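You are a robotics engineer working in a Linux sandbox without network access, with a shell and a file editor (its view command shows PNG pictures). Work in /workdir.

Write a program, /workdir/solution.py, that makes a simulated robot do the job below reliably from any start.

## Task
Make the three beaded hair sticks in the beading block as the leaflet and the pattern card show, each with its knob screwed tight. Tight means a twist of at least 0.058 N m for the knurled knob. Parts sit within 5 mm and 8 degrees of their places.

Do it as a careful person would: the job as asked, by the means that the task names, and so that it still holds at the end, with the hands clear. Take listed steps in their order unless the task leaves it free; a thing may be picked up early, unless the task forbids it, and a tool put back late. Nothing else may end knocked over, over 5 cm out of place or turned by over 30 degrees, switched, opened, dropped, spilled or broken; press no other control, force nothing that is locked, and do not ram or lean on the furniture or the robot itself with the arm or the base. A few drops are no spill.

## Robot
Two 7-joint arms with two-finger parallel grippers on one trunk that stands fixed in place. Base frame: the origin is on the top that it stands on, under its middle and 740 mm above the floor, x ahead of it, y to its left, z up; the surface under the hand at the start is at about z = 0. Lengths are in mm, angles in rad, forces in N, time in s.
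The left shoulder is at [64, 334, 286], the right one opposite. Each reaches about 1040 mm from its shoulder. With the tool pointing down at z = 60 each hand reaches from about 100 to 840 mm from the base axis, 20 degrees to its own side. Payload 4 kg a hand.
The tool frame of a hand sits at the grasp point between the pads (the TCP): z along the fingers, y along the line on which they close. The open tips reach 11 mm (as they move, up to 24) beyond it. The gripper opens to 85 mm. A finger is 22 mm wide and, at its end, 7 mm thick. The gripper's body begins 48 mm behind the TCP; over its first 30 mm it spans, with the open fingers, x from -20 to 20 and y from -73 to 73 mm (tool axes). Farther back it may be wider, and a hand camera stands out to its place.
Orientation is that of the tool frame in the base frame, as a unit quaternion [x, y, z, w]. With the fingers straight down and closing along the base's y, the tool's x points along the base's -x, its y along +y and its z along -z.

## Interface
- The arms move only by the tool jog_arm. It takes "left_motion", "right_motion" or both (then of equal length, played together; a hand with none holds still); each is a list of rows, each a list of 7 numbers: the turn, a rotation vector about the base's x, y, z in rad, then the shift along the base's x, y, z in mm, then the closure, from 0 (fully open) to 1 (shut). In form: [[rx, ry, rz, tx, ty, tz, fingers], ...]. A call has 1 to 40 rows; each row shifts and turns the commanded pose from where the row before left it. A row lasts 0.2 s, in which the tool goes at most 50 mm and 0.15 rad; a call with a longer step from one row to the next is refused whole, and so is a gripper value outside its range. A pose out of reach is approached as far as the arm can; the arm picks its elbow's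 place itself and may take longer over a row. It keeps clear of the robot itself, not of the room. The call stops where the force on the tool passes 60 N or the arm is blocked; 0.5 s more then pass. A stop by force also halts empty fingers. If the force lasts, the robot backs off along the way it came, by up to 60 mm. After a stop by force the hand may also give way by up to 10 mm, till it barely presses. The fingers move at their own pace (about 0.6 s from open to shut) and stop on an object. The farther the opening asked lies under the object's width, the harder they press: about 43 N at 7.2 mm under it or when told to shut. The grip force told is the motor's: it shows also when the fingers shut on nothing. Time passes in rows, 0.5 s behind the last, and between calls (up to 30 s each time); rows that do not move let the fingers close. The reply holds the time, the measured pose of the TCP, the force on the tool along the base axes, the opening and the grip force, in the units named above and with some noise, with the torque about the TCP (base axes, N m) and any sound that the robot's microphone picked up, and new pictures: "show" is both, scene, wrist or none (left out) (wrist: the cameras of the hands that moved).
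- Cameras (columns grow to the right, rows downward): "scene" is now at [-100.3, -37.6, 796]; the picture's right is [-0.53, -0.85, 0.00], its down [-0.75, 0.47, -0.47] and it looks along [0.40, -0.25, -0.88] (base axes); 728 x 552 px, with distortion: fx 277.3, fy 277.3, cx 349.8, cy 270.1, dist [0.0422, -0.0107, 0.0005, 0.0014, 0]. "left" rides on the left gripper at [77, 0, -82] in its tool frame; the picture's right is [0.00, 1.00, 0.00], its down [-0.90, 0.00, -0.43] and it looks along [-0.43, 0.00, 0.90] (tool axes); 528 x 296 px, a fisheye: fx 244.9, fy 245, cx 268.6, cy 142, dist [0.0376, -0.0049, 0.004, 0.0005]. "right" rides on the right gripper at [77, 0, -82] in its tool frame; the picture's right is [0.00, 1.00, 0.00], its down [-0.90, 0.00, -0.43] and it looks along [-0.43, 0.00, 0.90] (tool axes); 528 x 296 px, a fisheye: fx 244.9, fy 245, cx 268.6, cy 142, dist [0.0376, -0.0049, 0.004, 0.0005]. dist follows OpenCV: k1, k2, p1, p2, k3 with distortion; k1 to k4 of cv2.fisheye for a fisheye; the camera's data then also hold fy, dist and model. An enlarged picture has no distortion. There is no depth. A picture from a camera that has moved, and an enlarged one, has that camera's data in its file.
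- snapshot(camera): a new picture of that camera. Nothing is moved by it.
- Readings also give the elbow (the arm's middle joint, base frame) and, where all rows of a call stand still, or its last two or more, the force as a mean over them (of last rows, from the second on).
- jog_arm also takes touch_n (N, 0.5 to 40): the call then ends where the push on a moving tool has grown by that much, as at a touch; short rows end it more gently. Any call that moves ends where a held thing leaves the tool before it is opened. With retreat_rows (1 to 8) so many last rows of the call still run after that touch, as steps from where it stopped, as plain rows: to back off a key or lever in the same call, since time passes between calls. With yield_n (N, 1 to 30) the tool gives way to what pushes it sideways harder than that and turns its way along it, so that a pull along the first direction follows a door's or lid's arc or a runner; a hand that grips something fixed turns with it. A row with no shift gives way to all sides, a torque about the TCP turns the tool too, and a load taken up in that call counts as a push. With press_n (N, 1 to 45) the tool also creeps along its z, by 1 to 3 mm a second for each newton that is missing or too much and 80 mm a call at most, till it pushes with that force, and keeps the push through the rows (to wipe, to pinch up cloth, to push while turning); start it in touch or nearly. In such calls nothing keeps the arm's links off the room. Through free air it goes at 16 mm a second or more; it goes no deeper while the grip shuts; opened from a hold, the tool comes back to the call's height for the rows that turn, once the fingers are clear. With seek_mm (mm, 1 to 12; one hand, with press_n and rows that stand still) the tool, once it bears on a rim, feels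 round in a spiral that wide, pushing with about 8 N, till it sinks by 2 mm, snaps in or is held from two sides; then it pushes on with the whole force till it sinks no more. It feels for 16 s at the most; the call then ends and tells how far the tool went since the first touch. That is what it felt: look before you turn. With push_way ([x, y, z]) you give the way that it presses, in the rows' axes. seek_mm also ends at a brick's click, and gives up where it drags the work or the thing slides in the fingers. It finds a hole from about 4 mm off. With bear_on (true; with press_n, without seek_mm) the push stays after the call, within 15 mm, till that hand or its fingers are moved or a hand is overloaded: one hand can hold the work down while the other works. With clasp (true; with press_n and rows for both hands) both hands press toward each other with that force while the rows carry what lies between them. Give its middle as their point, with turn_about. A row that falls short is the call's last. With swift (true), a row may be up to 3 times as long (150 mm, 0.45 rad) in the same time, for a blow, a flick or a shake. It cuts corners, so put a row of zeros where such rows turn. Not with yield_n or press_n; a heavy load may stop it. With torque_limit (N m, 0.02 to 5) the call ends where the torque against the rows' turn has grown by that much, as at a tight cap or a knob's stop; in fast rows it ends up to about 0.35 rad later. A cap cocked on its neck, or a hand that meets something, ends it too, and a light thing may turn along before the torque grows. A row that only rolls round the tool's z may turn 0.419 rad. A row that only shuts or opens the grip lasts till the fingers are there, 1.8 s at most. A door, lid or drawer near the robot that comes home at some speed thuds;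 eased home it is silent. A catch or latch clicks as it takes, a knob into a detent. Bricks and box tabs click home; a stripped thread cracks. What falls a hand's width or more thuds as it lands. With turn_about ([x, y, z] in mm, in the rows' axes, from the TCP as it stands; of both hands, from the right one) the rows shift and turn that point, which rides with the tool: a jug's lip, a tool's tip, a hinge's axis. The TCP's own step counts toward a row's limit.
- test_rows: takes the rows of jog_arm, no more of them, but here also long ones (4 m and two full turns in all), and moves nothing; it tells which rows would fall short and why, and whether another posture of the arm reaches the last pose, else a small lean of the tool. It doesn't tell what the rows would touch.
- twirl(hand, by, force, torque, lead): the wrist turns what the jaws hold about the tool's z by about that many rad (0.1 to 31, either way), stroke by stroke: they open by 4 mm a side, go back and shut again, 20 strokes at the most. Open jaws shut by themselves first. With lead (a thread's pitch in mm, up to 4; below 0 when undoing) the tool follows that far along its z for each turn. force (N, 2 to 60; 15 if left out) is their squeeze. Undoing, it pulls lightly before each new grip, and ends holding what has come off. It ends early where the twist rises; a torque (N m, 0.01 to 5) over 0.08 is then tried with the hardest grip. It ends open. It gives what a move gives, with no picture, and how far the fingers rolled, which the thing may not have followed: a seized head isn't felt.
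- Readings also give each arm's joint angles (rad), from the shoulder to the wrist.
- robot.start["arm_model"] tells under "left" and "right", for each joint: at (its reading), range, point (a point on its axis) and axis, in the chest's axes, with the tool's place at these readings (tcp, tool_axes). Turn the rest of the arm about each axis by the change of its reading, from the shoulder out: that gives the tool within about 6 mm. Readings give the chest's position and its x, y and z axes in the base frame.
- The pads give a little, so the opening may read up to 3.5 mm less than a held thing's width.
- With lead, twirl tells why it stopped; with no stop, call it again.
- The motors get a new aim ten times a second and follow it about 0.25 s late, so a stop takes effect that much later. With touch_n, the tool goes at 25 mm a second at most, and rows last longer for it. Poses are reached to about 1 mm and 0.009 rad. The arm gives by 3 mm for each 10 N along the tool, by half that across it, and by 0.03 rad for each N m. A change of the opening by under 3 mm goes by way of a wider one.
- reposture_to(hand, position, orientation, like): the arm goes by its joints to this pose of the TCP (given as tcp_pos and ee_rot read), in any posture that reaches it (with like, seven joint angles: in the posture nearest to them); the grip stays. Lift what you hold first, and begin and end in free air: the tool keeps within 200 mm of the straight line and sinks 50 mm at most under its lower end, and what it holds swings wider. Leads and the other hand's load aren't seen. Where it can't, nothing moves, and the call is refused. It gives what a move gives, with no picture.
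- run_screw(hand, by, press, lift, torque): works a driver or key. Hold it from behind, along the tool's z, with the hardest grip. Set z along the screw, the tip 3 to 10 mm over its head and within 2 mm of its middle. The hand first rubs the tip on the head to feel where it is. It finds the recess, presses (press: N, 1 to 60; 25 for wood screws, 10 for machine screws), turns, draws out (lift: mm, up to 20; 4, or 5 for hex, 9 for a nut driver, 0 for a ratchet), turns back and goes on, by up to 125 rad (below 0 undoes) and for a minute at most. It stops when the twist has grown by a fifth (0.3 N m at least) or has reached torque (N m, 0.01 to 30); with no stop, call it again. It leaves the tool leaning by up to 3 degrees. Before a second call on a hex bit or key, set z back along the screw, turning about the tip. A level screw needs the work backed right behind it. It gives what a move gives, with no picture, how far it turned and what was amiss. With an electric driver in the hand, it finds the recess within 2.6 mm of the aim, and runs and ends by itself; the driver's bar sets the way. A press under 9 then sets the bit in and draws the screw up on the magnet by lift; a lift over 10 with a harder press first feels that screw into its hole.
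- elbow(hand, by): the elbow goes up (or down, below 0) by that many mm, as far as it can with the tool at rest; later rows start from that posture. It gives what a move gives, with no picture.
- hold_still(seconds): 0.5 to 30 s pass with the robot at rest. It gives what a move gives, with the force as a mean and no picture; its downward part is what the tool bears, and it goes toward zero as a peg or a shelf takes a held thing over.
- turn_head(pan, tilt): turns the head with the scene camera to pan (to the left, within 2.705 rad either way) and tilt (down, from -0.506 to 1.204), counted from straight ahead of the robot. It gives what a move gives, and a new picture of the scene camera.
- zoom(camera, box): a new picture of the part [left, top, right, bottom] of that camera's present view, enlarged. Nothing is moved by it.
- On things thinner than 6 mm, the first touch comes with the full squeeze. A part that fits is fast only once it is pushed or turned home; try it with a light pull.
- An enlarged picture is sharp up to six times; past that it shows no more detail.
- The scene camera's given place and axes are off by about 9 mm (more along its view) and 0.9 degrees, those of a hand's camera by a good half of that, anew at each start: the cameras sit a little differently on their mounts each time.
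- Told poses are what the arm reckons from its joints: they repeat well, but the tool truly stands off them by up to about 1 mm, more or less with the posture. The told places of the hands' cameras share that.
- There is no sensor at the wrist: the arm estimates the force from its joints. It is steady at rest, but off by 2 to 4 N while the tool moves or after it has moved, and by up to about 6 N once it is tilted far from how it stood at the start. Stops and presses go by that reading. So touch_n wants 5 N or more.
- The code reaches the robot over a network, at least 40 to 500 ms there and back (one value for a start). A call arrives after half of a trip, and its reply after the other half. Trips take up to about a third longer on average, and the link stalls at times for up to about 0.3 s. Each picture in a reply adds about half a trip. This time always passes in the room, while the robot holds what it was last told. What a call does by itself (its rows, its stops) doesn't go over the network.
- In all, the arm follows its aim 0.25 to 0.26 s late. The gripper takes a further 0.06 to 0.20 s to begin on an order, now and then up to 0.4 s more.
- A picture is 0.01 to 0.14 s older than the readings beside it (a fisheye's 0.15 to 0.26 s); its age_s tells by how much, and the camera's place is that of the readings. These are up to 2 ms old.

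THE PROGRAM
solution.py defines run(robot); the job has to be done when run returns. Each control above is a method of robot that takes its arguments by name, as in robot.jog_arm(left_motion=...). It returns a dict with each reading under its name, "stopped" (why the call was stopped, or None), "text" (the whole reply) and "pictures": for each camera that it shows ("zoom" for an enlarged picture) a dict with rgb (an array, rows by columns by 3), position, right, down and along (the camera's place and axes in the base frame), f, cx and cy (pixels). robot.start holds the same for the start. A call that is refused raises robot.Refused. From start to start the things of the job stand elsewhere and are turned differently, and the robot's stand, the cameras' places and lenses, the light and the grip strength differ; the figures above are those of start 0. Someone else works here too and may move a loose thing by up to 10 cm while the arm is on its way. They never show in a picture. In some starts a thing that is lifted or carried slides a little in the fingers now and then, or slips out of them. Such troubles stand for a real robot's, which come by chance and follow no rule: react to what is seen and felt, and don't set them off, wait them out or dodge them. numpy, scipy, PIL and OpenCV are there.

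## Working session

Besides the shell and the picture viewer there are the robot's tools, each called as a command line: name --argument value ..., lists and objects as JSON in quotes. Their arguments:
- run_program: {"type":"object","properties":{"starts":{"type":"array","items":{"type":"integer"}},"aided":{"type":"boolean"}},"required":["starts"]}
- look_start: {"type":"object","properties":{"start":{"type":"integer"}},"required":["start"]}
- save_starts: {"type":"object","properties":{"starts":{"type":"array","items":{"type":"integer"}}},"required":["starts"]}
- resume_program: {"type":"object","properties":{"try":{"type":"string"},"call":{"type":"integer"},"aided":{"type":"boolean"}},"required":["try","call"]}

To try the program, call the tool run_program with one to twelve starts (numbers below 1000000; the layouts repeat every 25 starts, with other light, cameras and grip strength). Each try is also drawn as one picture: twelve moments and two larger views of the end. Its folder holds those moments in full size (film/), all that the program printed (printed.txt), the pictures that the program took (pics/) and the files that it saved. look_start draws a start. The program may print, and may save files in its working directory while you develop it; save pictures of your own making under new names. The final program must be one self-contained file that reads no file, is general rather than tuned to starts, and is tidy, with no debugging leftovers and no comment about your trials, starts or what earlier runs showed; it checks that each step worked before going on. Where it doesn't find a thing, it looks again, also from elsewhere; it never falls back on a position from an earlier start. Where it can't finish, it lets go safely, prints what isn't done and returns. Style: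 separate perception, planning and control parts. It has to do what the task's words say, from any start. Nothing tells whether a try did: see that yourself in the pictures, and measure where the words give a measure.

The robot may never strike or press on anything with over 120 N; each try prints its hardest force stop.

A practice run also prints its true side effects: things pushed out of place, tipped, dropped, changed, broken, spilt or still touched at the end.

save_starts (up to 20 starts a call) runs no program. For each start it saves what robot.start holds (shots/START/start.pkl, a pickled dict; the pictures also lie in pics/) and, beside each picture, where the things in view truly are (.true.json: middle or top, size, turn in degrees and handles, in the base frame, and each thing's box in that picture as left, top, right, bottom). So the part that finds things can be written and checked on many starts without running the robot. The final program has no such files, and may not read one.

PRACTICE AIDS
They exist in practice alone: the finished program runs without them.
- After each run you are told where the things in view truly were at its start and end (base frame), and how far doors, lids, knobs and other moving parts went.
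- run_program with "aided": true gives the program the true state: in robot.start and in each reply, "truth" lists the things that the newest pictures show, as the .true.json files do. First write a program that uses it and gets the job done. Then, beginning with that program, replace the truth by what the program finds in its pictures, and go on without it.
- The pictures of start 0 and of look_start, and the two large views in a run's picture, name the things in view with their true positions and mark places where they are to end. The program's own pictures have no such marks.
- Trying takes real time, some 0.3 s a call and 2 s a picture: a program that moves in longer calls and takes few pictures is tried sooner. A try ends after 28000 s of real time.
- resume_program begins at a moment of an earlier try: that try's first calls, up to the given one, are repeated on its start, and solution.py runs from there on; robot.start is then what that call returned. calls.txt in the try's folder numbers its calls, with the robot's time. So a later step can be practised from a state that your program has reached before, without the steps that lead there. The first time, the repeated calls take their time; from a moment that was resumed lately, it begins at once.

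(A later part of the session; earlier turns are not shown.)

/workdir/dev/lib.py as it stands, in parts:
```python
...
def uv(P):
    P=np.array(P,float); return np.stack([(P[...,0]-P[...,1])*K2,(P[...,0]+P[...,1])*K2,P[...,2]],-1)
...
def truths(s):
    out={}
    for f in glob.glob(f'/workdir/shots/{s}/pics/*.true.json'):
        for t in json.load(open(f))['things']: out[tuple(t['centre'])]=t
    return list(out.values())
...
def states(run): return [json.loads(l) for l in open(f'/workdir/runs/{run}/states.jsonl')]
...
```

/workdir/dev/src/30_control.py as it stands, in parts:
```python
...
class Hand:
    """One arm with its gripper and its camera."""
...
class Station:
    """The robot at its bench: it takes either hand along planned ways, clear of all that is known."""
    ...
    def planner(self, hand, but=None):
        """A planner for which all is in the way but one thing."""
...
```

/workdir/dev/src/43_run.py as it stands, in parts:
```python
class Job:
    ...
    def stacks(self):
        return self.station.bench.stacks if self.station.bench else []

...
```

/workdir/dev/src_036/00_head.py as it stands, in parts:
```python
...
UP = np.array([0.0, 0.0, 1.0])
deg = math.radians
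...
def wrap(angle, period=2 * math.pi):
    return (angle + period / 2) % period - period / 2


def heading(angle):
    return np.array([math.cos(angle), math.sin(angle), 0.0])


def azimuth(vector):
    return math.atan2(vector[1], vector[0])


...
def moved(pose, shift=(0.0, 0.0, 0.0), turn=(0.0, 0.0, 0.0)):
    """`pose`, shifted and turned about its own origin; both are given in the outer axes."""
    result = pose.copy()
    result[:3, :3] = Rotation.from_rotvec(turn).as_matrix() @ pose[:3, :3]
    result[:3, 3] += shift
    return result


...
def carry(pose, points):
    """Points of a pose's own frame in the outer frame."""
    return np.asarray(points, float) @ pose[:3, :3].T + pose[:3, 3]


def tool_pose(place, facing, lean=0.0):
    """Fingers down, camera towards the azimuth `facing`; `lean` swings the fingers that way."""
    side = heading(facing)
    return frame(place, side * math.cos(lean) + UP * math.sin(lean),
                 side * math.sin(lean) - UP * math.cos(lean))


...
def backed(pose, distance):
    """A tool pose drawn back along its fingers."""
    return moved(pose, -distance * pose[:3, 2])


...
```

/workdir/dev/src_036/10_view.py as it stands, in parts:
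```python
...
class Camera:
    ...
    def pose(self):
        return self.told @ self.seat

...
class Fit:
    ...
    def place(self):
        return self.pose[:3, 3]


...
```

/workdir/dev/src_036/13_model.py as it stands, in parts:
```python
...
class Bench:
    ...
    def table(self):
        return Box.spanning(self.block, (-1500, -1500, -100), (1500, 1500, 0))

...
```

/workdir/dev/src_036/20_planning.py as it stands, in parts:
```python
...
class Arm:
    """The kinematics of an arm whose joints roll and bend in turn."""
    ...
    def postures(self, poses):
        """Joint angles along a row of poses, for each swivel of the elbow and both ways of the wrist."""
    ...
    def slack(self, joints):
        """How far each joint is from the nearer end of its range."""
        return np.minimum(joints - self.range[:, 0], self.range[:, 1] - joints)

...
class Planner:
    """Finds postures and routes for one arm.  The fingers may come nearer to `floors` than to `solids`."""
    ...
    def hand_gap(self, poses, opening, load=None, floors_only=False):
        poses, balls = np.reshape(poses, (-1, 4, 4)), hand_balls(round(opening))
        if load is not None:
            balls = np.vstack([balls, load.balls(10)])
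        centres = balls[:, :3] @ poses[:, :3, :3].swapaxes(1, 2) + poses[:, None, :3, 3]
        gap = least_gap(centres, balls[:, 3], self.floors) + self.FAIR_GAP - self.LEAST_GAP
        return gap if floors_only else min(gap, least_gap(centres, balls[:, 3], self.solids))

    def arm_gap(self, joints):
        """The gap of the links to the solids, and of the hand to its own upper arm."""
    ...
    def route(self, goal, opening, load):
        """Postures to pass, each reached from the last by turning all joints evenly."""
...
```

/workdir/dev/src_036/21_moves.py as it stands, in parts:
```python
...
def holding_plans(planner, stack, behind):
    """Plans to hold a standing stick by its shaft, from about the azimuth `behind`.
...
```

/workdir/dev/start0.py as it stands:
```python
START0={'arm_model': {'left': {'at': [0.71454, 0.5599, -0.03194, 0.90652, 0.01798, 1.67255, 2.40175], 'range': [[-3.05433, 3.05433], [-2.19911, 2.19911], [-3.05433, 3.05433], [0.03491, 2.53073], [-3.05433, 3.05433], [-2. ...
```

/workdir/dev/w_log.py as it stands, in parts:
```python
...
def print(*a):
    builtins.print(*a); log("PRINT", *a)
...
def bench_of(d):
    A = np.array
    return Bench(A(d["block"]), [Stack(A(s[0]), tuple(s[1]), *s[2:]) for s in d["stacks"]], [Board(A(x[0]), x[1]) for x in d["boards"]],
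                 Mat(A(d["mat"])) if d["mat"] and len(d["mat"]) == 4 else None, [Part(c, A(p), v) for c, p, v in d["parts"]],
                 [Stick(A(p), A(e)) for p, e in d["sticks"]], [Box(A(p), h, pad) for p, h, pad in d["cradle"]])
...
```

```bash
cd /workdir; cat > dev/t_64.py <<'EOF'
exec(open('/workdir/dev/lib.py').read())
S=states('037_start64')
s=S[-2]; b=bench_of(s)
print([(p.colour,uv(p.place),p.votes,p.is_sure) for p in b.parts])
print([ (uv(x.pose[:3,3]),x.width) if hasattr(x,'width') else x for x in b.boards])
class R:
    start=START0
    Refused=Exception
class H:
    def __init__(s,side,q,o):
        s.arm=Arm(START0,side); s.joints=np.array(q); s.pose=s.arm.place(s.joints)[2][0]; s.opening=o; s.load=None; s.side=side
    solids=Hand.solids
st=Station.__new__(Station); st.bench=b
st.left=H('left',[0.87, -0.16, -0.01, 1.61, -0.0, 1.7, -0.09],60)
print(s['joints'])
for q in ([-0.47,0.55,-0.41,1.77,0.27,0.88,-1.63],[-1.33, 0.16, -0.04, 2.07, -0.47, 1.22, -0.83]):
  st.right=H('right',q,13.6); print('right at',uv(st.right.pose[:3,3]))
  for k,stack in enumerate(b.stacks):
    behind = azimuth(b.block[:3, 1]) + deg(15)
    pl=st.planner(st.left,stack)
    plans=list(holding_plans(pl,stack,behind))
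    print(k,len(plans),[(round(math.degrees(wrap(azimuth(p.way[2][:3,0])-behind))),round(p.cost,1), st.planner(st.left).route(p.joints[0],60,None) is not None) for p in plans[:8]])
EOF
python dev/t_64.py; grep -n "add_knob" runs/037_start64/log.txt | grep -E " l " | head -20 | cut -c1-220
```

```text
[('brass', array([592.79,   8.29,   7.06]), 8, True), ('brass', array([918.5 , -13.18,   7.06]), 7, True), ('brass', array([339.61, -32.44,  57.06]), 2, False)]
[(array([498.95, 171.48,   0.  ]), 260), (array([34.96, 84.06,  0.  ]), 420)]
[[1.428, 0.314, 0.442, 2.07, 1.545, -0.506, 1.901], [-1.918, 0.23, -0.738, 2.051, -0.353, 1.154, -1.0]]
right at [643.79  58.85 134.32]
0 13 [(30, np.float64(5.1), True), (45, np.float64(5.3), True), (52, np.float64(5.3), True), (38, np.float64(5.4), True), (52, np.float64(5.6), True), (45, np.float64(5.7), True), (45, np.float64(5.7), True), (22, np.float64(5.8), True)]
1 0 []
2 0 []
right at [ 550.48 -192.2   239.59]
0 13 [(30, np.float64(5.1), True), (45, np.float64(5.3), True), (52, np.float64(5.3), True), (38, np.float64(5.4), True), (52, np.float64(5.6), True), (45, np.float64(5.7), True), (45, np.float64(5.7), True), (22, np.float64(5.8), True)]
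1 0 []
2 0 []
808: 653 t=1093.7 cpu= 0.6 repos l [] [284.  249.8 467.4] o=60.7 g=0 F=[-1.2  1.8  1.7] q=[1.22, -0.15, 0.1, 1.86, 0.7, 0.74, 1.03] dq=0.06 reach<add_knob
809: 654 t=1098.4 cpu= 0.0 repos l [] [303.1  13.1 256.7] o=60.5 g=0 F=[ 1.5 -0.2 -0.3] q=[1.45, 0.32, 0.47, 2.07, 1.55, -0.52, 1.89] dq=0.08 reach<add_knob
810: 655 t=1098.4 cpu= 0.0 test_ l [2] reach<add_knob
811: 656 t=1100.1 cpu= 0.0 jog_a l [1] [303.3  12.9 257. ] o=27.6 g=0 F=[ 1.6  0.  -0.3] open_to<reach<add_knob
812: 657 t=1102.0 cpu= 0.0 jog_a l [4] [335.  -18.7 106.7] o=27.6 g=0 F=[1.3 2.4 0.6] glide<reach<add_knob
813: 658 t=1104.2 cpu= 0.0 jog_a l [7, 10] [351.9 -35.8  84.7] o=27.6 g=0 F=[0.3 0.5 1.3] feel_to<add_knob
825: 668 t=1123.8 cpu= 0.0 jog_a l [1] [351.5 -36.1  85.1] o=7.6 g=23 F=[-0.4  0.6  1. ] grip<hold<start<screw_on<add_knob
831: 674 t=1137.2 cpu= 0.0 jog_a l [3] [351.6 -35.9  87.5] o=7.6 g=24 F=[-0.2  0.2  0.2] bear<brace<screw_on<add_knob
832: 675 t=1138.7 cpu= 0.0 jog_a l [3] [351.9 -35.6  87.5] o=7.6 g=24 F=[-2.3  1.   1.3] bear<brace<screw_on<add_knob
833: 676 t=1140.1 cpu= 0.0 jog_a l [3] [351.9 -35.6  87.4] o=7.6 g=24 F=[-3.6  1.   1.4] bear<brace<screw_on<add_knob
834: 677 t=1141.5 cpu= 0.0 jog_a l [3] [352.1 -35.4  87.2] o=7.6 g=24 F=[-4.7  1.7  1.8] bear<brace<screw_on<add_knob
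835: 678 t=1143.0 cpu= 0.0 jog_a l [3] [352.1 -35.4  87.1] o=7.6 g=24 F=[-6.4  1.9  1.7] bear<brace<screw_on<add_knob
836: 679 t=1144.4 cpu= 0.0 jog_a l [3] [352.4 -35.2  87. ] o=7.6 g=24 F=[-9.   3.3  0.7] bear<brace<screw_on<add_knob
837: 680 t=1145.9 cpu= 0.0 jog_a l [3] [352.5 -35.1  87. ] o=7.6 g=24 F=[-10.1   3.2   0.8] bear<brace<screw_on<add_knob
838: 681 t=1147.3 cpu= 0.0 jog_a l [3] [352.6 -35.1  87.1] o=7.6 g=24 F=[-11.    3.4   0.9] bear<brace<screw_on<add_knob
868: 708 t=1275.7 cpu= 0.0 jog_a l [6] [351.4 -35.9  87.7] o=7.6 g=24 F=[ 0.3  0.2 -0.6] ease<add_knob
869: 709 t=1277.2 cpu= 0.0 jog_a l [1] [351.1 -36.1  87.5] o=28.1 g=0 F=[ 0.6  0.7 -0.2] open_to<add_knob
870: 710 t=1278.4 cpu= 0.0 jog_a l [2] [334.6 -18.8 109.4] o=28.1 g=0 F=[-1.   1.   0.3] glide<add_knob
873: 713 t=1286.1 cpu= 0.0 jog_a l [7] [303.3  12.7 256.7] o=28.1 g=0 F=[0.2 1.8 1. ] glide<add_knob
875: 714 t=1291.1 cpu= 0.1 repos l [] [295.1 146.  500.2] o=28.1 g=0 F=[1.1 0.5 1.7] q=[1.32, -0.13, 0.18, 1.73, 0.24, 0.66, 0.73] dq=0.01 reach<go_to<rest<go_for<fetch<add_knob
```

```bash
cd /workdir; cat >> dev/t_64.py <<'EOF'
print('----')
for bd in b.boards: print(bd, uv(bd.pose[:3,3]), math.degrees(azimuth(bd.pose[:3,0]))+45)
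for k in (1,2):
  stack=b.stacks[k]; pl=st.planner(st.left,stack)
  for turn in np.arange(-90,91,15):
    facing=behind+deg(turn); lean=deg(-48)
    grip = backed(tool_pose(stack.hole + 30 * UP, facing, lean), 8); near = backed(grip, 32)
    way=[moved(near, 45 * heading(facing) + 150 * UP), near, grip]
    out=[]
    for w in way:
        gs=[(Planner(pl.arm,pl.joints,[s],[b.table()]).hand_gap(w,28),i) for i,s in enumerate(pl.solids)]
        g,i=min(gs); out.append(f'{g:5.1f}#{i}')
    rows=pl.arm.postures(np.array(way)); sl=pl.arm.slack(rows).min((1,2))
    ag=max([pl.arm_gap(r) for r,s_ in zip(rows,sl) if s_>0.025],default=None)
    print(k,turn,out,'slack %.2f'%sl.max(),'arm',ag)
for i,s in enumerate(pl.solids[:8]): print(i,uv(s.pose[:3,3]),s.half,s.pad)
EOF
python dev/t_64.py | sed -n '/----/,$p'; grep -n "class Board" -A32 dev/src/11_bench.py
```

```text
----
Board(pose=array([[   0.53,    0.42,   -0.73,  474.07],
       [  -0.85,    0.27,   -0.46, -231.55],
       [  -0.  ,    0.87,    0.5 ,    0.  ],
       [   0.  ,    0.  ,    0.  ,    1.  ]]), width=260) [498.95 171.48   0.  ] -12.673192117522987
Board(pose=array([[ 0.64,  0.38, -0.67, 84.16],
       [-0.77,  0.32, -0.55, 34.72],
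       [-0.  ,  0.87,  0.5 ,  0.  ],
       [ 0.  ,  0.  ,  0.  ,  1.  ]]), width=420) [34.96 84.06  0.  ] -5.179041440880013
1 -90 [' 40.0#0', '-15.7#6', '-33.4#6'] slack -0.39 arm None
1 -75 [' 40.0#0', '-13.9#6', '-14.7#6'] slack -0.28 arm None
1 -60 [' 40.0#0', '-14.0#6', '-15.9#6'] slack -0.16 arm None
1 -45 [' 39.0#2', '  2.2#6', ' -9.6#6'] slack -0.03 arm None
1 -30 ['  9.1#2', '-31.5#2', '-24.0#2'] slack 0.32 arm -13.90984788099206
1 -15 ['  7.8#2', '-28.9#2', '-27.1#2'] slack 0.88 arm -26.106644839302238
1 0 [' 14.4#2', '-31.9#2', '-23.3#2'] slack 1.10 arm -18.57681576812
1 15 [' 29.7#2', '-19.1#2', '-13.0#2'] slack 0.87 arm 3.7568443201832338
1 30 [' 40.0#0', '-14.0#4', '-15.9#4'] slack 0.70 arm 38.77414506090855
1 45 [' 40.0#0', '-13.9#4', '-14.7#4'] slack 0.62 arm 40.0
1 60 [' 39.4#4', '-15.7#4', '-33.4#4'] slack 0.65 arm 40.0
1 75 [' 29.6#37', '-20.9#4', '-44.8#4'] slack 0.79 arm 40.0
1 90 [' -3.1#37', '-15.7#4', '-33.4#4'] slack 0.99 arm 13.887509479277057
2 -90 [' 40.0#0', ' 32.2#51', ' 10.8#51'] slack -0.39 arm None
2 -75 [' 40.0#0', ' 32.2#51', ' 10.8#51'] slack -0.28 arm None
2 -60 [' 40.0#0', ' 32.2#51', ' 10.8#51'] slack -0.15 arm None
2 -45 [' 40.0#0', ' 32.2#51', ' 10.8#51'] slack -0.03 arm None
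2 -30 [' 40.0#0', ' 32.2#51', ' 10.8#51'] slack -0.03 arm None
2 -15 [' 16.8#2', '-10.8#2', ' -8.7#2'] slack 0.38 arm -14.437502573551008
2 0 ['  8.9#2', '-22.7#2', '-22.8#2'] slack 0.99 arm -22.91787040125455
2 15 [' 24.9#2', '-25.0#2', '-17.1#2'] slack 1.17 arm -0.7471103261379
2 30 [' 40.0#0', '-14.0#6', '-15.9#6'] slack 0.95 arm 32.96167110230854
2 45 [' 40.0#0', '-13.9#6', '-14.7#6'] slack 0.85 arm 40.0
2 60 [' 40.0#0', '-15.7#6', '-33.4#6'] slack 0.86 arm 40.0
2 75 [' 40.0#0', '-32.1#4', '-44.8#6'] slack 0.99 arm 40.0
2 90 ['-14.9#37', '-15.7#6', '-33.4#6'] slack 1.15 arm -12.885963567005234
0 [431.22 -39.83   2.56] [132.   11.    2.5] 2
1 [654.25 269.56 105.36] [130. 156.  60.] 6
2 [255.84 194.55 105.08] [210. 156.  60.] 6
3 [356.22 -39.82  83.5 ] [ 0.   0.  33.5] 8
4 [356.22 -39.82 148.  ] [ 0.  0. 31.] 15
5 [431.22 -39.83  83.5 ] [ 0.   0.  33.5] 8
6 [431.22 -39.83 142.  ] [ 0.  0. 25.] 15
7 [139.45 -31.13  12.  ] [12. 28. 53.] 4
92:class Board:
93-    """A printed board that leans back: x runs along its foot, y up its face, z out of it."""
94-    pose: np.ndarray
95-    width: int
96-
97-    def box(self):
98-        return Box.spanning(self.pose, (0, 0, -120), (self.width, BOARD_LENGTH, 0), pad=6)
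99-
100-
101-def print_cloud(views):
102-    """Printed marks that two views share, as points in space."""
103-    sift = cv2.SIFT_create(contrastThreshold=0.015)
104-    marks = []
105-    for view in views:
106-        grey = cv2.cvtColor(np.uint8(np.clip(view.rgb, 0, 1) * 255), cv2.COLOR_RGB2GRAY)
107-        found, looks = sift.detectAndCompute(cv2.resize(grey, None, fx=2, fy=2), None)
108-        if len(found) > 1:
109-            marks.append((view, view.rays(np.array([mark.pt for mark in found]) / 2 - 0.25), looks))
110-    cloud = [np.zeros((0, 3))]
111-    for (one, rays, looks), (other, other_rays, other_looks) in itertools.combinations(marks, 2):
112-        pairs = [(first.queryIdx, first.trainIdx)
113-                 for first, second in cv2.BFMatcher().knnMatch(looks, other_looks, 2)
114-                 if first.distance < 0.8 * second.distance]
115-        if pairs:
116-            both = np.stack([rays[[a for a, _ in pairs]], other_rays[[b for _, b in pairs]]], 1)
117-            points = meeting_point([one.eye, other.eye], both)
118-            miss = norm(np.cross(points - one.eye, both[:, 0]), axis=1)
119-            cloud.append(points[(miss < 3) & (norm(np.cross(both[:, 0], both[:, 1]), axis=1) > 0.15)])
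120-    return np.concatenate(cloud)
121-
122-
123-def find_boards(views):
124-    """The leaflet and the card: each a leaning plane that print lies on, between two edges of paper."""
```

```bash
cd /workdir; grep -n "def find_boards" -B28 -A42 dev/src/11_bench.py; cat runs/037_start64/printed.txt | head -30; ls runs/037_start64/pics | head -8
```

```text
95-    width: int
96-
97-    def box(self):
98-        return Box.spanning(self.pose, (0, 0, -120), (self.width, BOARD_LENGTH, 0), pad=6)
99-
100-
101-def print_cloud(views):
102-    """Printed marks that two views share, as points in space."""
103-    sift = cv2.SIFT_create(contrastThreshold=0.015)
104-    marks = []
105-    for view in views:
106-        grey = cv2.cvtColor(np.uint8(np.clip(view.rgb, 0, 1) * 255), cv2.COLOR_RGB2GRAY)
107-        found, looks = sift.detectAndCompute(cv2.resize(grey, None, fx=2, fy=2), None)
108-        if len(found) > 1:
109-            marks.append((view, view.rays(np.array([mark.pt for mark in found]) / 2 - 0.25), looks))
110-    cloud = [np.zeros((0, 3))]
111-    for (one, rays, looks), (other, other_rays, other_looks) in itertools.combinations(marks, 2):
112-        pairs = [(first.queryIdx, first.trainIdx)
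113-                 for first, second in cv2.BFMatcher().knnMatch(looks, other_looks, 2)
114-                 if first.distance < 0.8 * second.distance]
115-        if pairs:
116-            both = np.stack([rays[[a for a, _ in pairs]], other_rays[[b for _, b in pairs]]], 1)
117-            points = meeting_point([one.eye, other.eye], both)
118-            miss = norm(np.cross(points - one.eye, both[:, 0]), axis=1)
119-            cloud.append(points[(miss < 3) & (norm(np.cross(both[:, 0], both[:, 1]), axis=1) > 0.15)])
120-    return np.concatenate(cloud)
121-
122-
123:def find_boards(views):
124-    """The leaflet and the card: each a leaning plane that print lies on, between two edges of paper."""
125-    cloud = print_cloud(views)
126-    cloud = cloud[(cloud[:, 2] > 10) & (cloud[:, 2] < 320)]
127-    chance, boards = np.random.default_rng(0), []
128-    widths = list(BOARD_WIDTHS)
129-    while widths and len(cloud) >= 20:
130-        a, b, c = cloud[chance.integers(len(cloud), size=(3, 3000))]
131-        normals = unit(np.cross(b - a, c - a))
132-        leaning = np.abs(np.abs(normals[:, 2]) - 0.5) < 0.2
133-        near = np.abs(cloud @ normals.T - np.sum(a * normals, axis=1)) < 4
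134-        on = near[:, np.argmax(near.sum(0) * leaning)]
135-        for _ in range(3):
136-            if on.sum() < 20:
137-                return boards
138-            plane = plane_of(cloud[on])
139-            x, _, off = carry(inverse(plane), cloud).T
140-            left, width = paper_span(views, plane, x[on], widths)
141-            on = (np.abs(off) < 4) & (x > left) & (x < left + width)
142-        boards.append(Board(plane @ frame((left, 0, 0)), width))
143-        widths.remove(width)
144-        cloud = cloud[boards[-1].box().distance(cloud) > 15]
145-    return boards
146-
147-
148-def plane_of(points):
149-    """The leaning plane through points, with its origin and its x axis on the table."""
150-    middle = points.mean(0)
151-    normal = np.linalg.svd(points - middle, full_matrices=False)[2][2]
152-    normal *= np.sign(normal[2])
153-    plane = frame(middle, np.cross(UP, normal), normal)
154-    return plane @ frame((0, -middle[2] / plane[2, 1], 0))
155-
156-
157-def paper_span(views, plane, marks, widths):
158-    """The left edge and the width of a sheet: brightness steps up at one side and down at the other."""
159-    start = marks.min() - max(widths)
160-    points = grid(plane, (start, marks.max() + max(widths)), (0, BOARD_LENGTH), (1, 3))
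161-    tones = np.log(np.array([view.sample(points)[..., 2] for view in views]) + 0.05)
162-    rise = np.clip(tones[..., 6:] - tones[..., :-6], -0.08, 0.08).mean((0, 1))
163-    spans = []
164-    for width in widths:
165-        lefts = start + 3 + np.arange(len(rise) - width)
trying again: the fingers did not shut on what they went for
trying again: the yellow part is not where it was
trying again: the right hand was stopped: stopped (right hand): the held thing left the tool; the commanded pose is now the measured one
trying again: the red part is not where it was
trying again: the left hand has no way to where it is needed
trying again: the left hand has no way to where it is needed
trying again: the left hand has no way to where it is needed
trying again: the left hand has no way to where it is needed
trying again: the left hand has no way to where it is needed
trying again: the left hand has no way to where it is needed
trying again: the left hand has no way to where it is needed
trying again: the left hand has no way to where it is needed
trying again: the left hand has no way to where it is needed
trying again: the left hand has no way to where it is needed
trying again: the left hand has no way to where it is needed
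giving up: the left hand has no way to where it is needed
stick 1 is done
stick 2 is not done: its knob is not tight
stick 3 is not done: its knob is not tight
000_left.json
000_left.png
000_right.json
000_right.png
000_scene.json
000_scene.png
009_right.json
009_right.png
```

```bash
cd /workdir; for d in runs/*start14 runs/*start39 runs/*start64; do echo $d; tail -3 $d/printed.txt; [ -f $d/states.jsonl ] && python - <<EOF
exec(open('/workdir/dev/lib.py').read())
S=states('$d'.split('/')[1])
if S:
  b=bench_of(S[0])
  for bd in b.boards: print('  ',bd.width, uv(bd.pose[:3,3]), round(math.degrees(azimuth(bd.pose[:3,0]))+45,1), uv(carry(bd.pose,(bd.width,0,0))))
EOF
done; python - <<'EOF'
exec(open('/workdir/dev/lib.py').read())
for s in sorted(int(x) for x in os.listdir('/workdir/shots')):
    T=[t for t in truths(s) if 'leaf' in t['name'] or 'card' in t['name'] or 'sheet' in t['name']]
    print(s,[(t['name'],uv(t['centre']),t.get('size'),t.get('turn')) for t in T])
EOF
```

```text
runs/018_start14
    q = min(qs, key=lambda q: np.abs(q - h.q).sum()); q0 = h.q; t = h.last['t']
                                                                    ~~~~~~^^^^^
KeyError: 't'
runs/031_start39
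stick 1 is not done: it is not in the block, the teal bead is not on, the white bead is not on, the pink bead is not on, the yellow bead is not on, its knob is not tight
stick 2 is not done: it is not in the block, the purple bead is not on, the yellow bead is not on, the teal bead is not on, the red bead is not on, its knob is not tight
stick 3 is not done: the white bead is not on, the blue bead is not on, the green bead is not on, the pink bead is not on, its knob is not tight
   260 [495.89 171.64   0.  ] -12.4 [749.81 115.76  -0.  ]
   420 [34.2  79.29  0.  ] -4.7 [452.8   45.06   0.  ]
runs/037_start64
stick 1 is done
stick 2 is not done: its knob is not tight
stick 3 is not done: its knob is not tight
   260 [498.95 171.48   0.  ] -12.7 [752.62 114.44  -0.  ]
   420 [34.96 84.06  0.  ] -5.2 [453.25  46.15  -0.  ]
0 []
1 []
2 []
3 []
4 []
5 []
6 []
7 []
8 []
9 []
10 []
11 []
12 []
13 []
14 []
15 []
16 []
17 []
18 []
19 []
28 []
29 []
30 []
31 []
38 []
39 []
40 []
41 []
104 []
129 []
154 []
179 []
204 []
229 []
254 []
279 []
```

View /workdir/runs/037_start64/pics/000_scene.png

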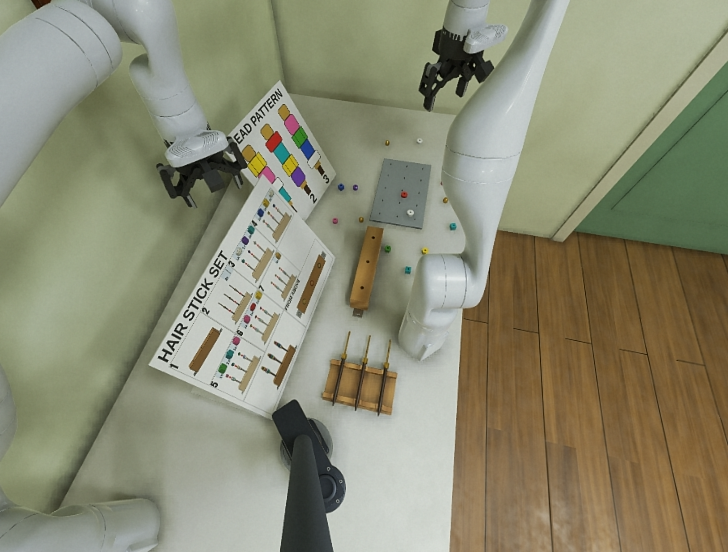

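```bash
cd /workdir; cat dev/t_hold2.py | head -50; sed -n 836,872p runs/037_start64/log.txt | cut -c1-260
```

```text
exec(open('/workdir/dev/mock.py').read().split("if __name__")[0])
def why(pl,way,opening,names):
    poses=[way[0]]
    for a,c in zip(way,way[1:]): poses+=between(a,c,25,.2)
    poses=np.array(poses); balls=hand_balls(round(opening)); C=balls[:,:3]@poses[:,:3,:3].swapaxes(1,2)+poses[:,None,:3,3]
    g=[least_gap(C,balls[:,3],[s]) for s in pl.solids]; k=int(np.argmin(g))
    rows=pl.arm.postures(poses); slack=pl.arm.slack(rows).min(1)
    us=np.nonzero((slack.min(1)>.025)&(slack[:,3]>.2*(rows[:,:,3].min(1)<1)))[0]
    ag=max([pl.arm_gap(rows[j]) for j in us],default=-99)
    return f'{g[k]:4.0f}{names(pl.solids[k])}{ag:4.0f}'
if __name__=='__main__':
  for s in map(int,sys.argv[1:]):
    b=load_bench(s); robot=MockRobot(); job=Job(robot); st=job.station; st.bench=b
    for k in b.stacks: k.standing=True; k.beads=4
    b.sticks=[]; b.parts=[]
    for h in(st.left,st.right): h.glide(moved(h.aim,40*UP)); job.survey.rest(h)
    for k in b.stacks[1:]:
        pl=st.planner(st.left,k); T=turning_space(k); pl.solids=pl.solids[:-len(st.right.solids())]+T
        names=lambda x:'T' if x in T else 'B' if x.half.max()>120 and x.half.max()<300 else 'S' if x.pad in(8,15) else 'W' if x.half.max()>400 else 'o'
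        print('layout',s,round(uv(k.hole)[0]))
        for lean in(-39,-42,-45,-48,-54,-60):
            row=[]
            for f in range(60,136,15):
                grip=backed(tool_pose(k.hole+30*UP,deg(f)+azimuth(b.block[:3,0]),deg(lean)),8)
                row.append(why(pl,[backed(grip,20),grip],22,names))
            print(lean,' |'.join(row))
 679 t=1144.4 cpu= 0.0 jog_a l [3] [352.4 -35.2  87. ] o=7.6 g=24 F=[-9.   3.3  0.7] bear<brace<screw_on<add_knob
 680 t=1145.9 cpu= 0.0 jog_a l [3] [352.5 -35.1  87. ] o=7.6 g=24 F=[-10.1   3.2   0.8] bear<brace<screw_on<add_knob
 681 t=1147.3 cpu= 0.0 jog_a l [3] [352.6 -35.1  87.1] o=7.6 g=24 F=[-11.    3.4   0.9] bear<brace<screw_on<add_knob
 682 t=1149.3 cpu= 0.0 jog_a r [4] [356.9 -40.8 195.3] o=35.6 g=0 F=[ 1.4 -0.7 -0.7] find_knob<centre_on_knob<run_down<screw_on<add_knob
 683 t=1150.6 cpu= 0.0 hold_ r [0.5] [357.1 -40.6 195.4] o=35.6 g=0 F=[ 1.1 -0.4 -1.4] wait<close_up<find_knob<centre_on_knob<run_down<screw_on<add_knob
 684 t=1150.6 cpu= 0.0 zoom r [[222, 157, 310, 245]] close_up<find_knob<centre_on_knob<run_down<screw_on<add_knob
 685 t=1152.8 cpu= 0.0 jog_a r [3] [356.9 -40.  195.5] o=35.6 g=0 F=[-0.2 -1.2 -0.4] find_knob<centre_on_knob<run_down<screw_on<add_knob
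 686 t=1154.1 cpu= 0.0 hold_ r [0.5] [356.9 -40.  195.5] o=35.6 g=0 F=[ 0.1 -1.3 -0.6] wait<close_up<find_knob<centre_on_knob<run_down<screw_on<add_knob
 687 t=1154.1 cpu= 0.0 zoom r [[225, 157, 313, 245]] close_up<find_knob<centre_on_knob<run_down<screw_on<add_knob
      * is_shown (True, 'brass', 0.45, 'brass', array([359.8, -36.7, 179.3]), 'TRUE hexagon bead [359.2 -36.8 162. ] tilt 2 yaw 164.0')
 688 t=1156.3 cpu= 0.3 jog_a r [3] [359.7 -36.7 194.4] o=35.6 g=0 F=[-0.3 -0.8 -0.9] glide<line_up<centre_on_knob<run_down<screw_on<add_knob
 689 t=1165.8 cpu= 0.0 jog_a r [26] [359.6 -36.3 194.9] o=19.1 g=0 F=[-0.3  0.2 -0.7] run_down<screw_on<add_knob
 690 t=1175.0 cpu= 0.0 jog_a r [26] [359.7 -36.  194.6] o=18.9 g=0 F=[ 0.2 -1.6 -1.6] run_down<screw_on<add_knob
 691 t=1184.5 cpu= 0.0 jog_a r [26] [359.1 -36.3 194.9] o=18.9 g=0 F=[ 0.1 -0.6 -1.8] run_down<screw_on<add_knob
 692 t=1193.8 cpu= 0.0 jog_a r [26] [359.6 -36.1 194.3] o=19.1 g=0 F=[-0.7 -2.3 -1. ] run_down<screw_on<add_knob
 693 t=1203.1 cpu= 0.0 jog_a r [26] [360.1 -36.1 194.2] o=18.9 g=0 F=[ 0.3 -1.8 -1.8] run_down<screw_on<add_knob
 694 t=1213.0 cpu= 0.0 jog_a r [26] [359.4 -36.6 195.1] o=18.9 g=0 F=[ 0.9 -1.6 -1.8] run_down<screw_on<add_knob
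 695 t=1222.3 cpu= 0.0 jog_a r [26] [359.6 -36.6 195. ] o=19.1 g=0 F=[ 0.5 -1.2 -1.1] run_down<screw_on<add_knob
 696 t=1232.1 cpu= 0.0 jog_a r [26] [359.1 -36.5 194.3] o=19.1 g=0 F=[ 0.7 -2.  -1.6] run_down<screw_on<add_knob
 697 t=1249.6 cpu= 0.0 twirl r [3.5, 60, 0.07540000000000001, 0.7] [359.6 -37.1 194.2] o=21.2 g=0 F=[ 0.1  0.2 -1. ] STOP the twist at the wrist rose to the torque asked for | fingers rolled: 0.977 twirl<withstands<tighten<screw_on<add_knob
 698 t=1262.3 cpu= 0.0 twirl r [1, 60, 0.07540000000000001, 0.7] [359.8 -36.8 194.1] o=21.2 g=0 F=[-1.  -1.4 -0.9] STOP the twist at the wrist rose to the torque asked for | fingers rolled: 0.035 twirl<withstands<tighten<screw_on<add_knob
 699 t=1263.5 cpu= 0.0 jog_a r [1] [359.8 -36.8 194.1] o=36.3 g=0 F=[-0.4 -0.8 -1.1] open_to<find_knob<screw_on<add_knob
 700 t=1265.1 cpu= 0.0 jog_a r [3] [359.4 -37.  193.7] o=36.1 g=0 F=[-0.6 -0.5 -1.1] find_knob<screw_on<add_knob
 701 t=1266.4 cpu= 0.0 hold_ r [0.5] [359.6 -36.8 194.2] o=36.3 g=0 F=[-0.1 -0.7 -1.7] wait<close_up<find_knob<screw_on<add_knob
 702 t=1266.4 cpu= 0.0 zoom r [[231, 161, 319, 249]] close_up<find_knob<screw_on<add_knob
 703 t=1268.7 cpu= 0.0 jog_a r [4] [359.8 -36.8 193.9] o=36.3 g=0 F=[ 0.7 -1.  -0.9] find_knob<screw_on<add_knob
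 704 t=1270.0 cpu= 0.0 hold_ r [0.5] [359.8 -36.8 194. ] o=36.3 g=0 F=[ 1.  -1.8 -1.3] wait<close_up<find_knob<screw_on<add_knob
 705 t=1270.0 cpu= 0.0 zoom r [[231, 153, 319, 241]] close_up<find_knob<screw_on<add_knob
      * is_shown (True, 'brass', 0.47, 'brass', array([360.5, -37.9, 175.3]), 'TRUE hexagon bead [359.9 -37.5 161. ] tilt 2 yaw 163.0')
      * measure_gap (np.float64(0.1), array([360.5, -37.9, 175.3]), 'TRUE hexagon bead [359.9 -37.5 161. ] tilt 2 yaw 163.0')
 706 t=1272.2 cpu= 0.5 jog_a r [1] [359.8 -36.7 194. ] o=22.1 g=0 F=[ 0.9 -2.1 -1. ] open_to<screw_on<add_knob
 707 t=1273.6 cpu= 0.0 jog_a r [3] [359.  -36.8 262.1] o=22.3 g=0 F=[ 1.  -2.1 -2. ] glide<rise<screw_on<add_knob
 708 t=1275.7 cpu= 0.0 jog_a l [6] [351.4 -35.9  87.7] o=7.6 g=24 F=[ 0.3  0.2 -0.6] ease<add_knob
 709 t=1277.2 cpu= 0.0 jog_a l [1] [351.1 -36.1  87.5] o=28.1 g=0 F=[ 0.6  0.7 -0.2] open_to<add_knob
 710 t=1278.4 cpu= 0.0 jog_a l [2] [334.6 -18.8 109.4] o=28.1 g=0 F=[-1.   1.   0.3] glide<add_knob
 711 t=1282.3 cpu= 0.0 repos r [] [ 551.2 -189.6  240.1] o=22.3 g=0 F=[ 1.8  0.9 -0.7] q=[-1.92, 0.23, -0.74, 2.05, -0.35, 1.15, -1.0] dq=0.09 reach<go_to<rest<add_knob
 712 t=1283.8 cpu= 0.0 jog_a r [1] [ 551.3 -189.6  240.2] o=60.5 g=0 F=[ 0.7  0.9 -0.5] open_to<reach<go_to<rest<add_knob
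```

```bash
cd /workdir; python - <<'EOF'
exec(open('/workdir/dev/lib.py').read())
seen={}
for d in sorted(glob.glob('/workdir/runs/*/states.jsonl')):
    r=d.split('/')[-2]; s=int(r.split('start')[1]) if 'start' in r else None
    try: S=states(r)
    except Exception: continue
    if S and s is not None and len(S[0]['boards'])==2: seen[s%25]=(r,bench_of(S[0]))
for k in range(12):
    if k not in seen:
        seen[k]=(f'bench{k}',None)
for k in sorted(seen):
    r,b=seen[k]
    if b is None: print(k,r); continue
    print(k,r,[(bd.width,uv(bd.pose[:3,3])[:2].round(), uv(carry(bd.pose,(bd.width,0,0)))[:2].round(),round(math.degrees(azimuth(bd.pose[:3,0]))+45)) for bd in sorted(b.boards,key=lambda x:-x.width)])
EOF
sed -n 1,200p dev/mock.py | head -90
```

```text
0 030_start0 [(420, array([ 24., 111.]), array([444., 116.]), 1), (260, array([584., 106.]), array([831., 186.]), 18)]
1 037_start26 [(420, array([ 52., 112.]), array([471.,  88.]), -3), (260, array([583.,  70.]), array([843.,  87.]), 4)]
2 037_start27 [(420, array([70., 89.]), array([489.,  84.]), -1), (260, array([557., 140.]), array([814., 103.]), -8)]
3 035_start28 [(420, array([ 69., 117.]), array([488.,  90.]), -4), (260, array([561., 115.]), array([819.,  86.]), -7)]
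4 037_start29 [(420, array([62., 72.]), array([479., 125.]), 7), (260, array([573., 103.]), array([823., 172.]), 15)]
5 035_start30 [(420, array([ 39., 186.]), array([452., 114.]), -10), (260, array([589.,  91.]), array([837., 170.]), 18)]
6 035_start31 [(420, array([-25.,  57.]), array([393.,  98.]), 6), (260, array([478., 186.]), array([722.,  95.]), -20)]
7 033_start7 [(420, array([ 60., 148.]), array([479., 124.]), -3), (260, array([575., 116.]), array([835., 115.]), 0)]
8 033_start8 [(420, array([ 80., 145.]), array([500., 139.]), -1), (260, array([545., 135.]), array([804., 155.]), 4)]
9 030_start9 [(420, array([-27.,  53.]), array([393.,  57.]), 1), (260, array([454., 181.]), array([700.,  99.]), -18)]
10 037_start35 [(420, array([ 24., 145.]), array([444., 136.]), -1), (260, array([511., 165.]), array([769., 195.]), 7)]
11 033_start11 [(420, array([ 87., 116.]), array([501., 183.]), 9), (260, array([560., 117.]), array([817., 154.]), 8)]
12 030_start12 [(420, array([ -2., 112.]), array([415.,  69.]), -6), (260, array([528.,  97.]), array([775., 180.]), 18)]
13 031_start38 [(420, array([ 31., 149.]), array([444.,  71.]), -11), (260, array([582.,  82.]), array([825., 175.]), 21)]
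14 037_start64 [(420, array([35., 84.]), array([453.,  46.]), -5), (260, array([499., 171.]), array([753., 114.]), -13)]
15 031_start40 [(420, array([ 48., 129.]), array([465.,  77.]), -7), (260, array([505., 182.]), array([758., 125.]), -13)]
16 031_start41 [(420, array([ 1., 56.]), array([421.,  70.]), 2), (260, array([543., 102.]), array([767., 234.]), 31)]
17 037_start42 [(420, array([ 57., 180.]), array([471., 110.]), -10), (260, array([600.,  92.]), array([848., 172.]), 18)]
18 037_start18 [(420, array([14., 99.]), array([434.,  86.]), -2), (260, array([485., 178.]), array([743., 147.]), -7)]
19 037_start19 [(420, array([93., 37.]), array([504., 120.]), 11), (260, array([535., 130.]), array([795., 116.]), -3)]
exec(open('/workdir/dev/lib.py').read())
import types, traceback
class Refused(Exception): pass
class MockRobot:
    Refused=Refused
    def __init__(s):
        s.start=dict(START0); s.arm={k:Arm(START0,k) for k in('left','right')}; s.fine={k:Arm(START0,k) for k in('left','right')}
        for a in s.fine.values(): a.SWIVELS=np.arange(-1.5,1.5,.02)[:,None]
        s.q={k:np.array(START0['arm_model'][k]['at']) for k in s.arm}; s.pose={k:s.arm[k].place(s.q[k])[2][0] for k in s.arm}; s.open={k:85. for k in s.arm}; s.t=0; s.notes=[]
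        s.start.update(s.reply()); s.start['pictures']={k:pic(f'/workdir/start0/pics/000_{k}') for k in s.arm}
        for k in s.arm:
            c=s.pose[k]@frame((77,0,-82),(0,1,0),(-.43,0,.9)); s.start['pictures'][k].update(position=c[:3,3],right=c[:3,0],along=c[:3,2])
    def reply(s):
        r={'stopped':None,'t':s.t}
        for k in s.arm: r.update({k+'_ee_rot':Rotation.from_matrix(s.pose[k][:3,:3]).as_quat(),k+'_tcp_pos':s.pose[k][:3,3].copy(),k+'_joint angles':s.q[k].copy(),k+'_opening':s.open[k],k+'_ft_force':np.zeros(3),k+'_grasp_force':25})
        return r
    def follow(s,k,rows):
        p,q,P=s.pose[k],s.q[k],[]
        for r in rows:
            g=moved(p,r[3:6],r[:3]); P+=between(p,g,40,.3); p=g
        a=s.fine[k]; J=a.postures(np.array(P)); ok=True
        for i in range(len(P)):
            c=J[:,i]; d=np.sum((c-q)**2,1)+1e3*(a.slack(c).min(1)<0); q2=c[np.argmin(d)]; ok&=d.min()<4; q=q2
        return p,q,ok
    def jog_arm(s,left_motion=None,right_motion=None,**o):
        k='left' if left_motion else 'right'; rows=np.array(left_motion or right_motion); assert len(rows)<=40
        assert norm(rows[:,3:6],axis=1).max()<=50 and (norm(rows[:,:3],axis=1).max()<=.15 or np.abs(rows[:,:2]).max()<1e-6)
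        s.pose[k],s.q[k],ok=s.follow(k,rows); s.open[k]=85*(1-rows[-1,6]) if rows[-1,6]<1 else s.width[k]; s.t+=.2*len(rows)+.8
        if not ok: s.notes.append('jog limit '+k)
        return s.reply()
    def test_rows(s,left_motion=None,right_motion=None):
        return {'text':'ok' if s.follow('left' if left_motion else 'right',np.array(left_motion or right_motion))[2] else 'short'}
    def reposture_to(s,hand,position,orientation,like):
        s.t+=1.5+3*np.abs(np.array(like)-s.q[hand]).max(); s.q[hand]=np.array(like); p=np.eye(4); p[:3,:3]=Rotation.from_quat(orientation).as_matrix(); p[:3,3]=position; s.pose[hand]=p; return s.reply()
    def hold_still(s,seconds): return s.reply()
    def twirl(s,**k): s.open['right']=21; return {**s.reply(),'stopped':'twist'}
    width={'left':12,'right':14}
def load_bench(s):
    d=pickle.load(open(f'/workdir/dev/bench{s}.pkl','rb'))
    b=Bench(d['block'],[Stack(*x) for x in d['stacks']],[Board(*x) for x in d['boards']],Mat(d['mat']),[Part(*x) for x in d['parts'] if x[2]>2 or (x[0]=='brass' and x[2]>1)],[Stick(*x) for x in d['sticks']])
    b.cradle=[x.cradle() for x in b.sticks]; return b
TRUE={}
def true_fit(part,mat):
    if part not in TRUE:
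        z=MAT_HEIGHT*(mat.inside(part.place)>0); sh=part.shape; rng=np.random.default_rng(int(part.place[0]*10))
        lying=rng.random()<LYING and part.votes<100
        TRUE[part]=Fit(sh,frame(at_height(part.place,z+sh.width/2),UP,heading(rng.random()*6.28)) if lying else frame(at_height(part.place,z+sh.height/2),heading(rng.random()*6.28)),1,1)
    return TRUE[part]
LYING=0
def measure_part(part,views,mat): return part.colour,true_fit(part,mat)
def measure_stick(st,views): return st.pose if uv(st.pose[:3,3])[0]>215 else frame(W(191.5,min((-32,-80,-128),key=lambda v:abs(v-uv(st.pose[:3,3])[1])),20),UP,W(1,0,0))
def measure_held(shape,e,tool,view): return Fit(shape,e,1,1)
def measure_held_stick(e,tool,views): return Fit(STICK,e,1,1)
def measure_tip(view,hole,bare): return at_height(hole,tip_height(hole))+(3,-3,0)
Hand._picture=lambda s,*a,**k: types.SimpleNamespace(told=s.pose@CAMERA_MOUNT,eye=(s.pose@CAMERA_MOUNT)[:3,3])
Hand.enlarge=lambda s,*a: s._picture()
Hand.look=lambda s: s._picture()
Survey.note_parts_around=lambda *a:None
Threading.is_on_pin=lambda *a:True
def locate(shape,guesses,views,reach): return Fit(shape,guesses[0][0],1,1)
def is_shown(*a): return True
def measure_gap(*a): return 0
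Screwing.resists_pull=lambda s:True
def _grip(s,least,most): s.robot.width[s.side]=most; s.jog([[0,0,0,0,0,0,1]]); return True
Hand.grip=_grip
_reach=Station.reach; TRACE=[]
def reach(s,hand,plans,stage=0,but=None):
    t=time.time(); t0=s.robot.t; who=sys._getframe(1).f_code.co_name
    try: p=_reach(s,hand,plans,stage,but)
    except Blocked: TRACE.append(f'{who}:BLOCKED[{time.time()-t:.1f}]'); raise
    e=p.way[-1] if who!='insert' else p.way[2]; pl=s.planner(hand,but)
    lean=math.degrees(math.atan2(e[2,0],-e[2,2])); face=math.degrees(wrap(azimuth(e[:3,0]*math.cos(deg(lean))+e[:3,2]*math.sin(deg(lean)))-azimuth(s.bench.block[:3,0])))
    TRACE.append(f'{who}:f{face:.0f} l{lean:.0f} c{p.cost:.0f} g{pl.hand_gap(e,p.opening):.0f} z{e[2,3]:.0f} {s.robot.t-t0:.0f}s'+(f' [cpu{time.time()-t:.1f}]' if time.time()-t>1.5 else ''))
    return p
Station.reach=reach
_persist=persist
def persist(station,step,tries):
    TRACE.clear(); name=getattr(step,'func',step).__name__; st=getattr(step,'args',[None])[0]; t0=station.robot.t; tag=''
    if name in('add_bead','add_knob'):
        c=st.wanted[st.beads] if name=='add_bead' else 'brass'; p=max([p for p in station.bench.parts if p.colour==c],key=lambda p:p.votes); tag=f'{c}@{uv(p.place)[:2].round().astype(int).tolist()}'
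    try: return _persist(station,step,tries)
    finally:
        if VERBOSE or any('BLOCKED' in x for x in TRACE) or station.robot.notes: print(f'  {name} {st and round(uv(st.hole)[0])} {tag} {station.robot.t-t0:.0f}s |',' | '.join(TRACE),set(station.robot.notes) or '')
        station.robot.notes.clear()
VERBOSE=True
def simulate(b):
    robot=MockRobot(); job=Job(robot); job.station.bench=b
    def run():
        for h in(job.station.left,job.station.right): h.glide(moved(h.aim,40*UP)); job.survey.rest(h)
        list(job.survey.visit(job.station.left,Survey.HOLE_STATIONS['left'][-1:]))
```

```bash
cd /workdir; grep -l twirl runs/*/printed.txt | head; grep -h -i "twirl" runs/0[0-2]*/printed.txt | cut -c1-330 | head -30; sed -n '/class Spy/,/^def /p' dev/w_log.py | head -60
```

```text
runs/016_start0/printed.txt
runs/017_start0/printed.txt
runs/020_start0/printed.txt
twirl [ 328.2 -385.   194.6] [-0.4  1.6  1.3] 0.18 20.0 0.1 [-0.394 -0.199 -1.569] 254.4 None ['fingers rolled: 3.997', 'strokes: 2']
twirl [ 329.2 -385.6  195.4] [ 0.2 -0.9  1.5] 0.1 21.1 0.0 [-1.093 -0.991  0.19   1.606] [84.0, -395.0, 700.9] 335.4 the twist at the wrist rose to the torque asked for ['fingers rolled: 0.314', 'strokes: 2']
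twirl 0.060 [ 328.8 -386.   195.5] [-1.1  2.   0.1] 0.09 21.1 0.1 [-1.136  1.751] 327.5 the twist at the wrist rose to the torque asked for ['fingers rolled: 0.052', 'strokes: 2']
twirl 0.075 [ 328.8 -385.9  195.4] [1.  0.2 0.8] 0.2 21.1 0.1 [-1.1    1.625] 339.3 the twist at the wrist rose to the torque asked for ['fingers rolled: 0.035', 'strokes: 2']
twirl 0.075 [ 328.7 -386.   195.3] [1.5 1.  1.6] 0.23 21.1 0.1 [-1.086  1.597] 350.9 the twist at the wrist rose to the torque asked for ['fingers rolled: 0.017', 'strokes: 2']
twirl 0.100 [ 328.6 -386.   195.2] [-0.9  1.6  1.6] -0.17 21.1 0.1 [-1.051  1.459] 362.7 the twist at the wrist rose to the torque asked for ['fingers rolled: 0.035', 'strokes: 2']
twirl 0.140 [ 328.5 -386.   195.1] [ 0.3  0.7 -0.3] -0.13 21.1 0.1 [-1.009  1.283] 375.2 the twist at the wrist rose to the torque asked for ['fingers rolled: 0.035', 'strokes: 2']
twirl 0.200 [ 328.4 -383.6  195.3] [ 0.1 -0.4 -0.6] 0.3 20.9 0.0 [-0.407 -0.581] 384.9 None ['fingers rolled: 2.007', 'strokes: 2']
twirl 0.300 [ 328.3 -384.1  195. ] [-0.9  0.1 -0.7] 0.14 20.0 0.0 [-0.098 -2.534] 394.5 None ['fingers rolled: 2.007', 'strokes: 2']
```

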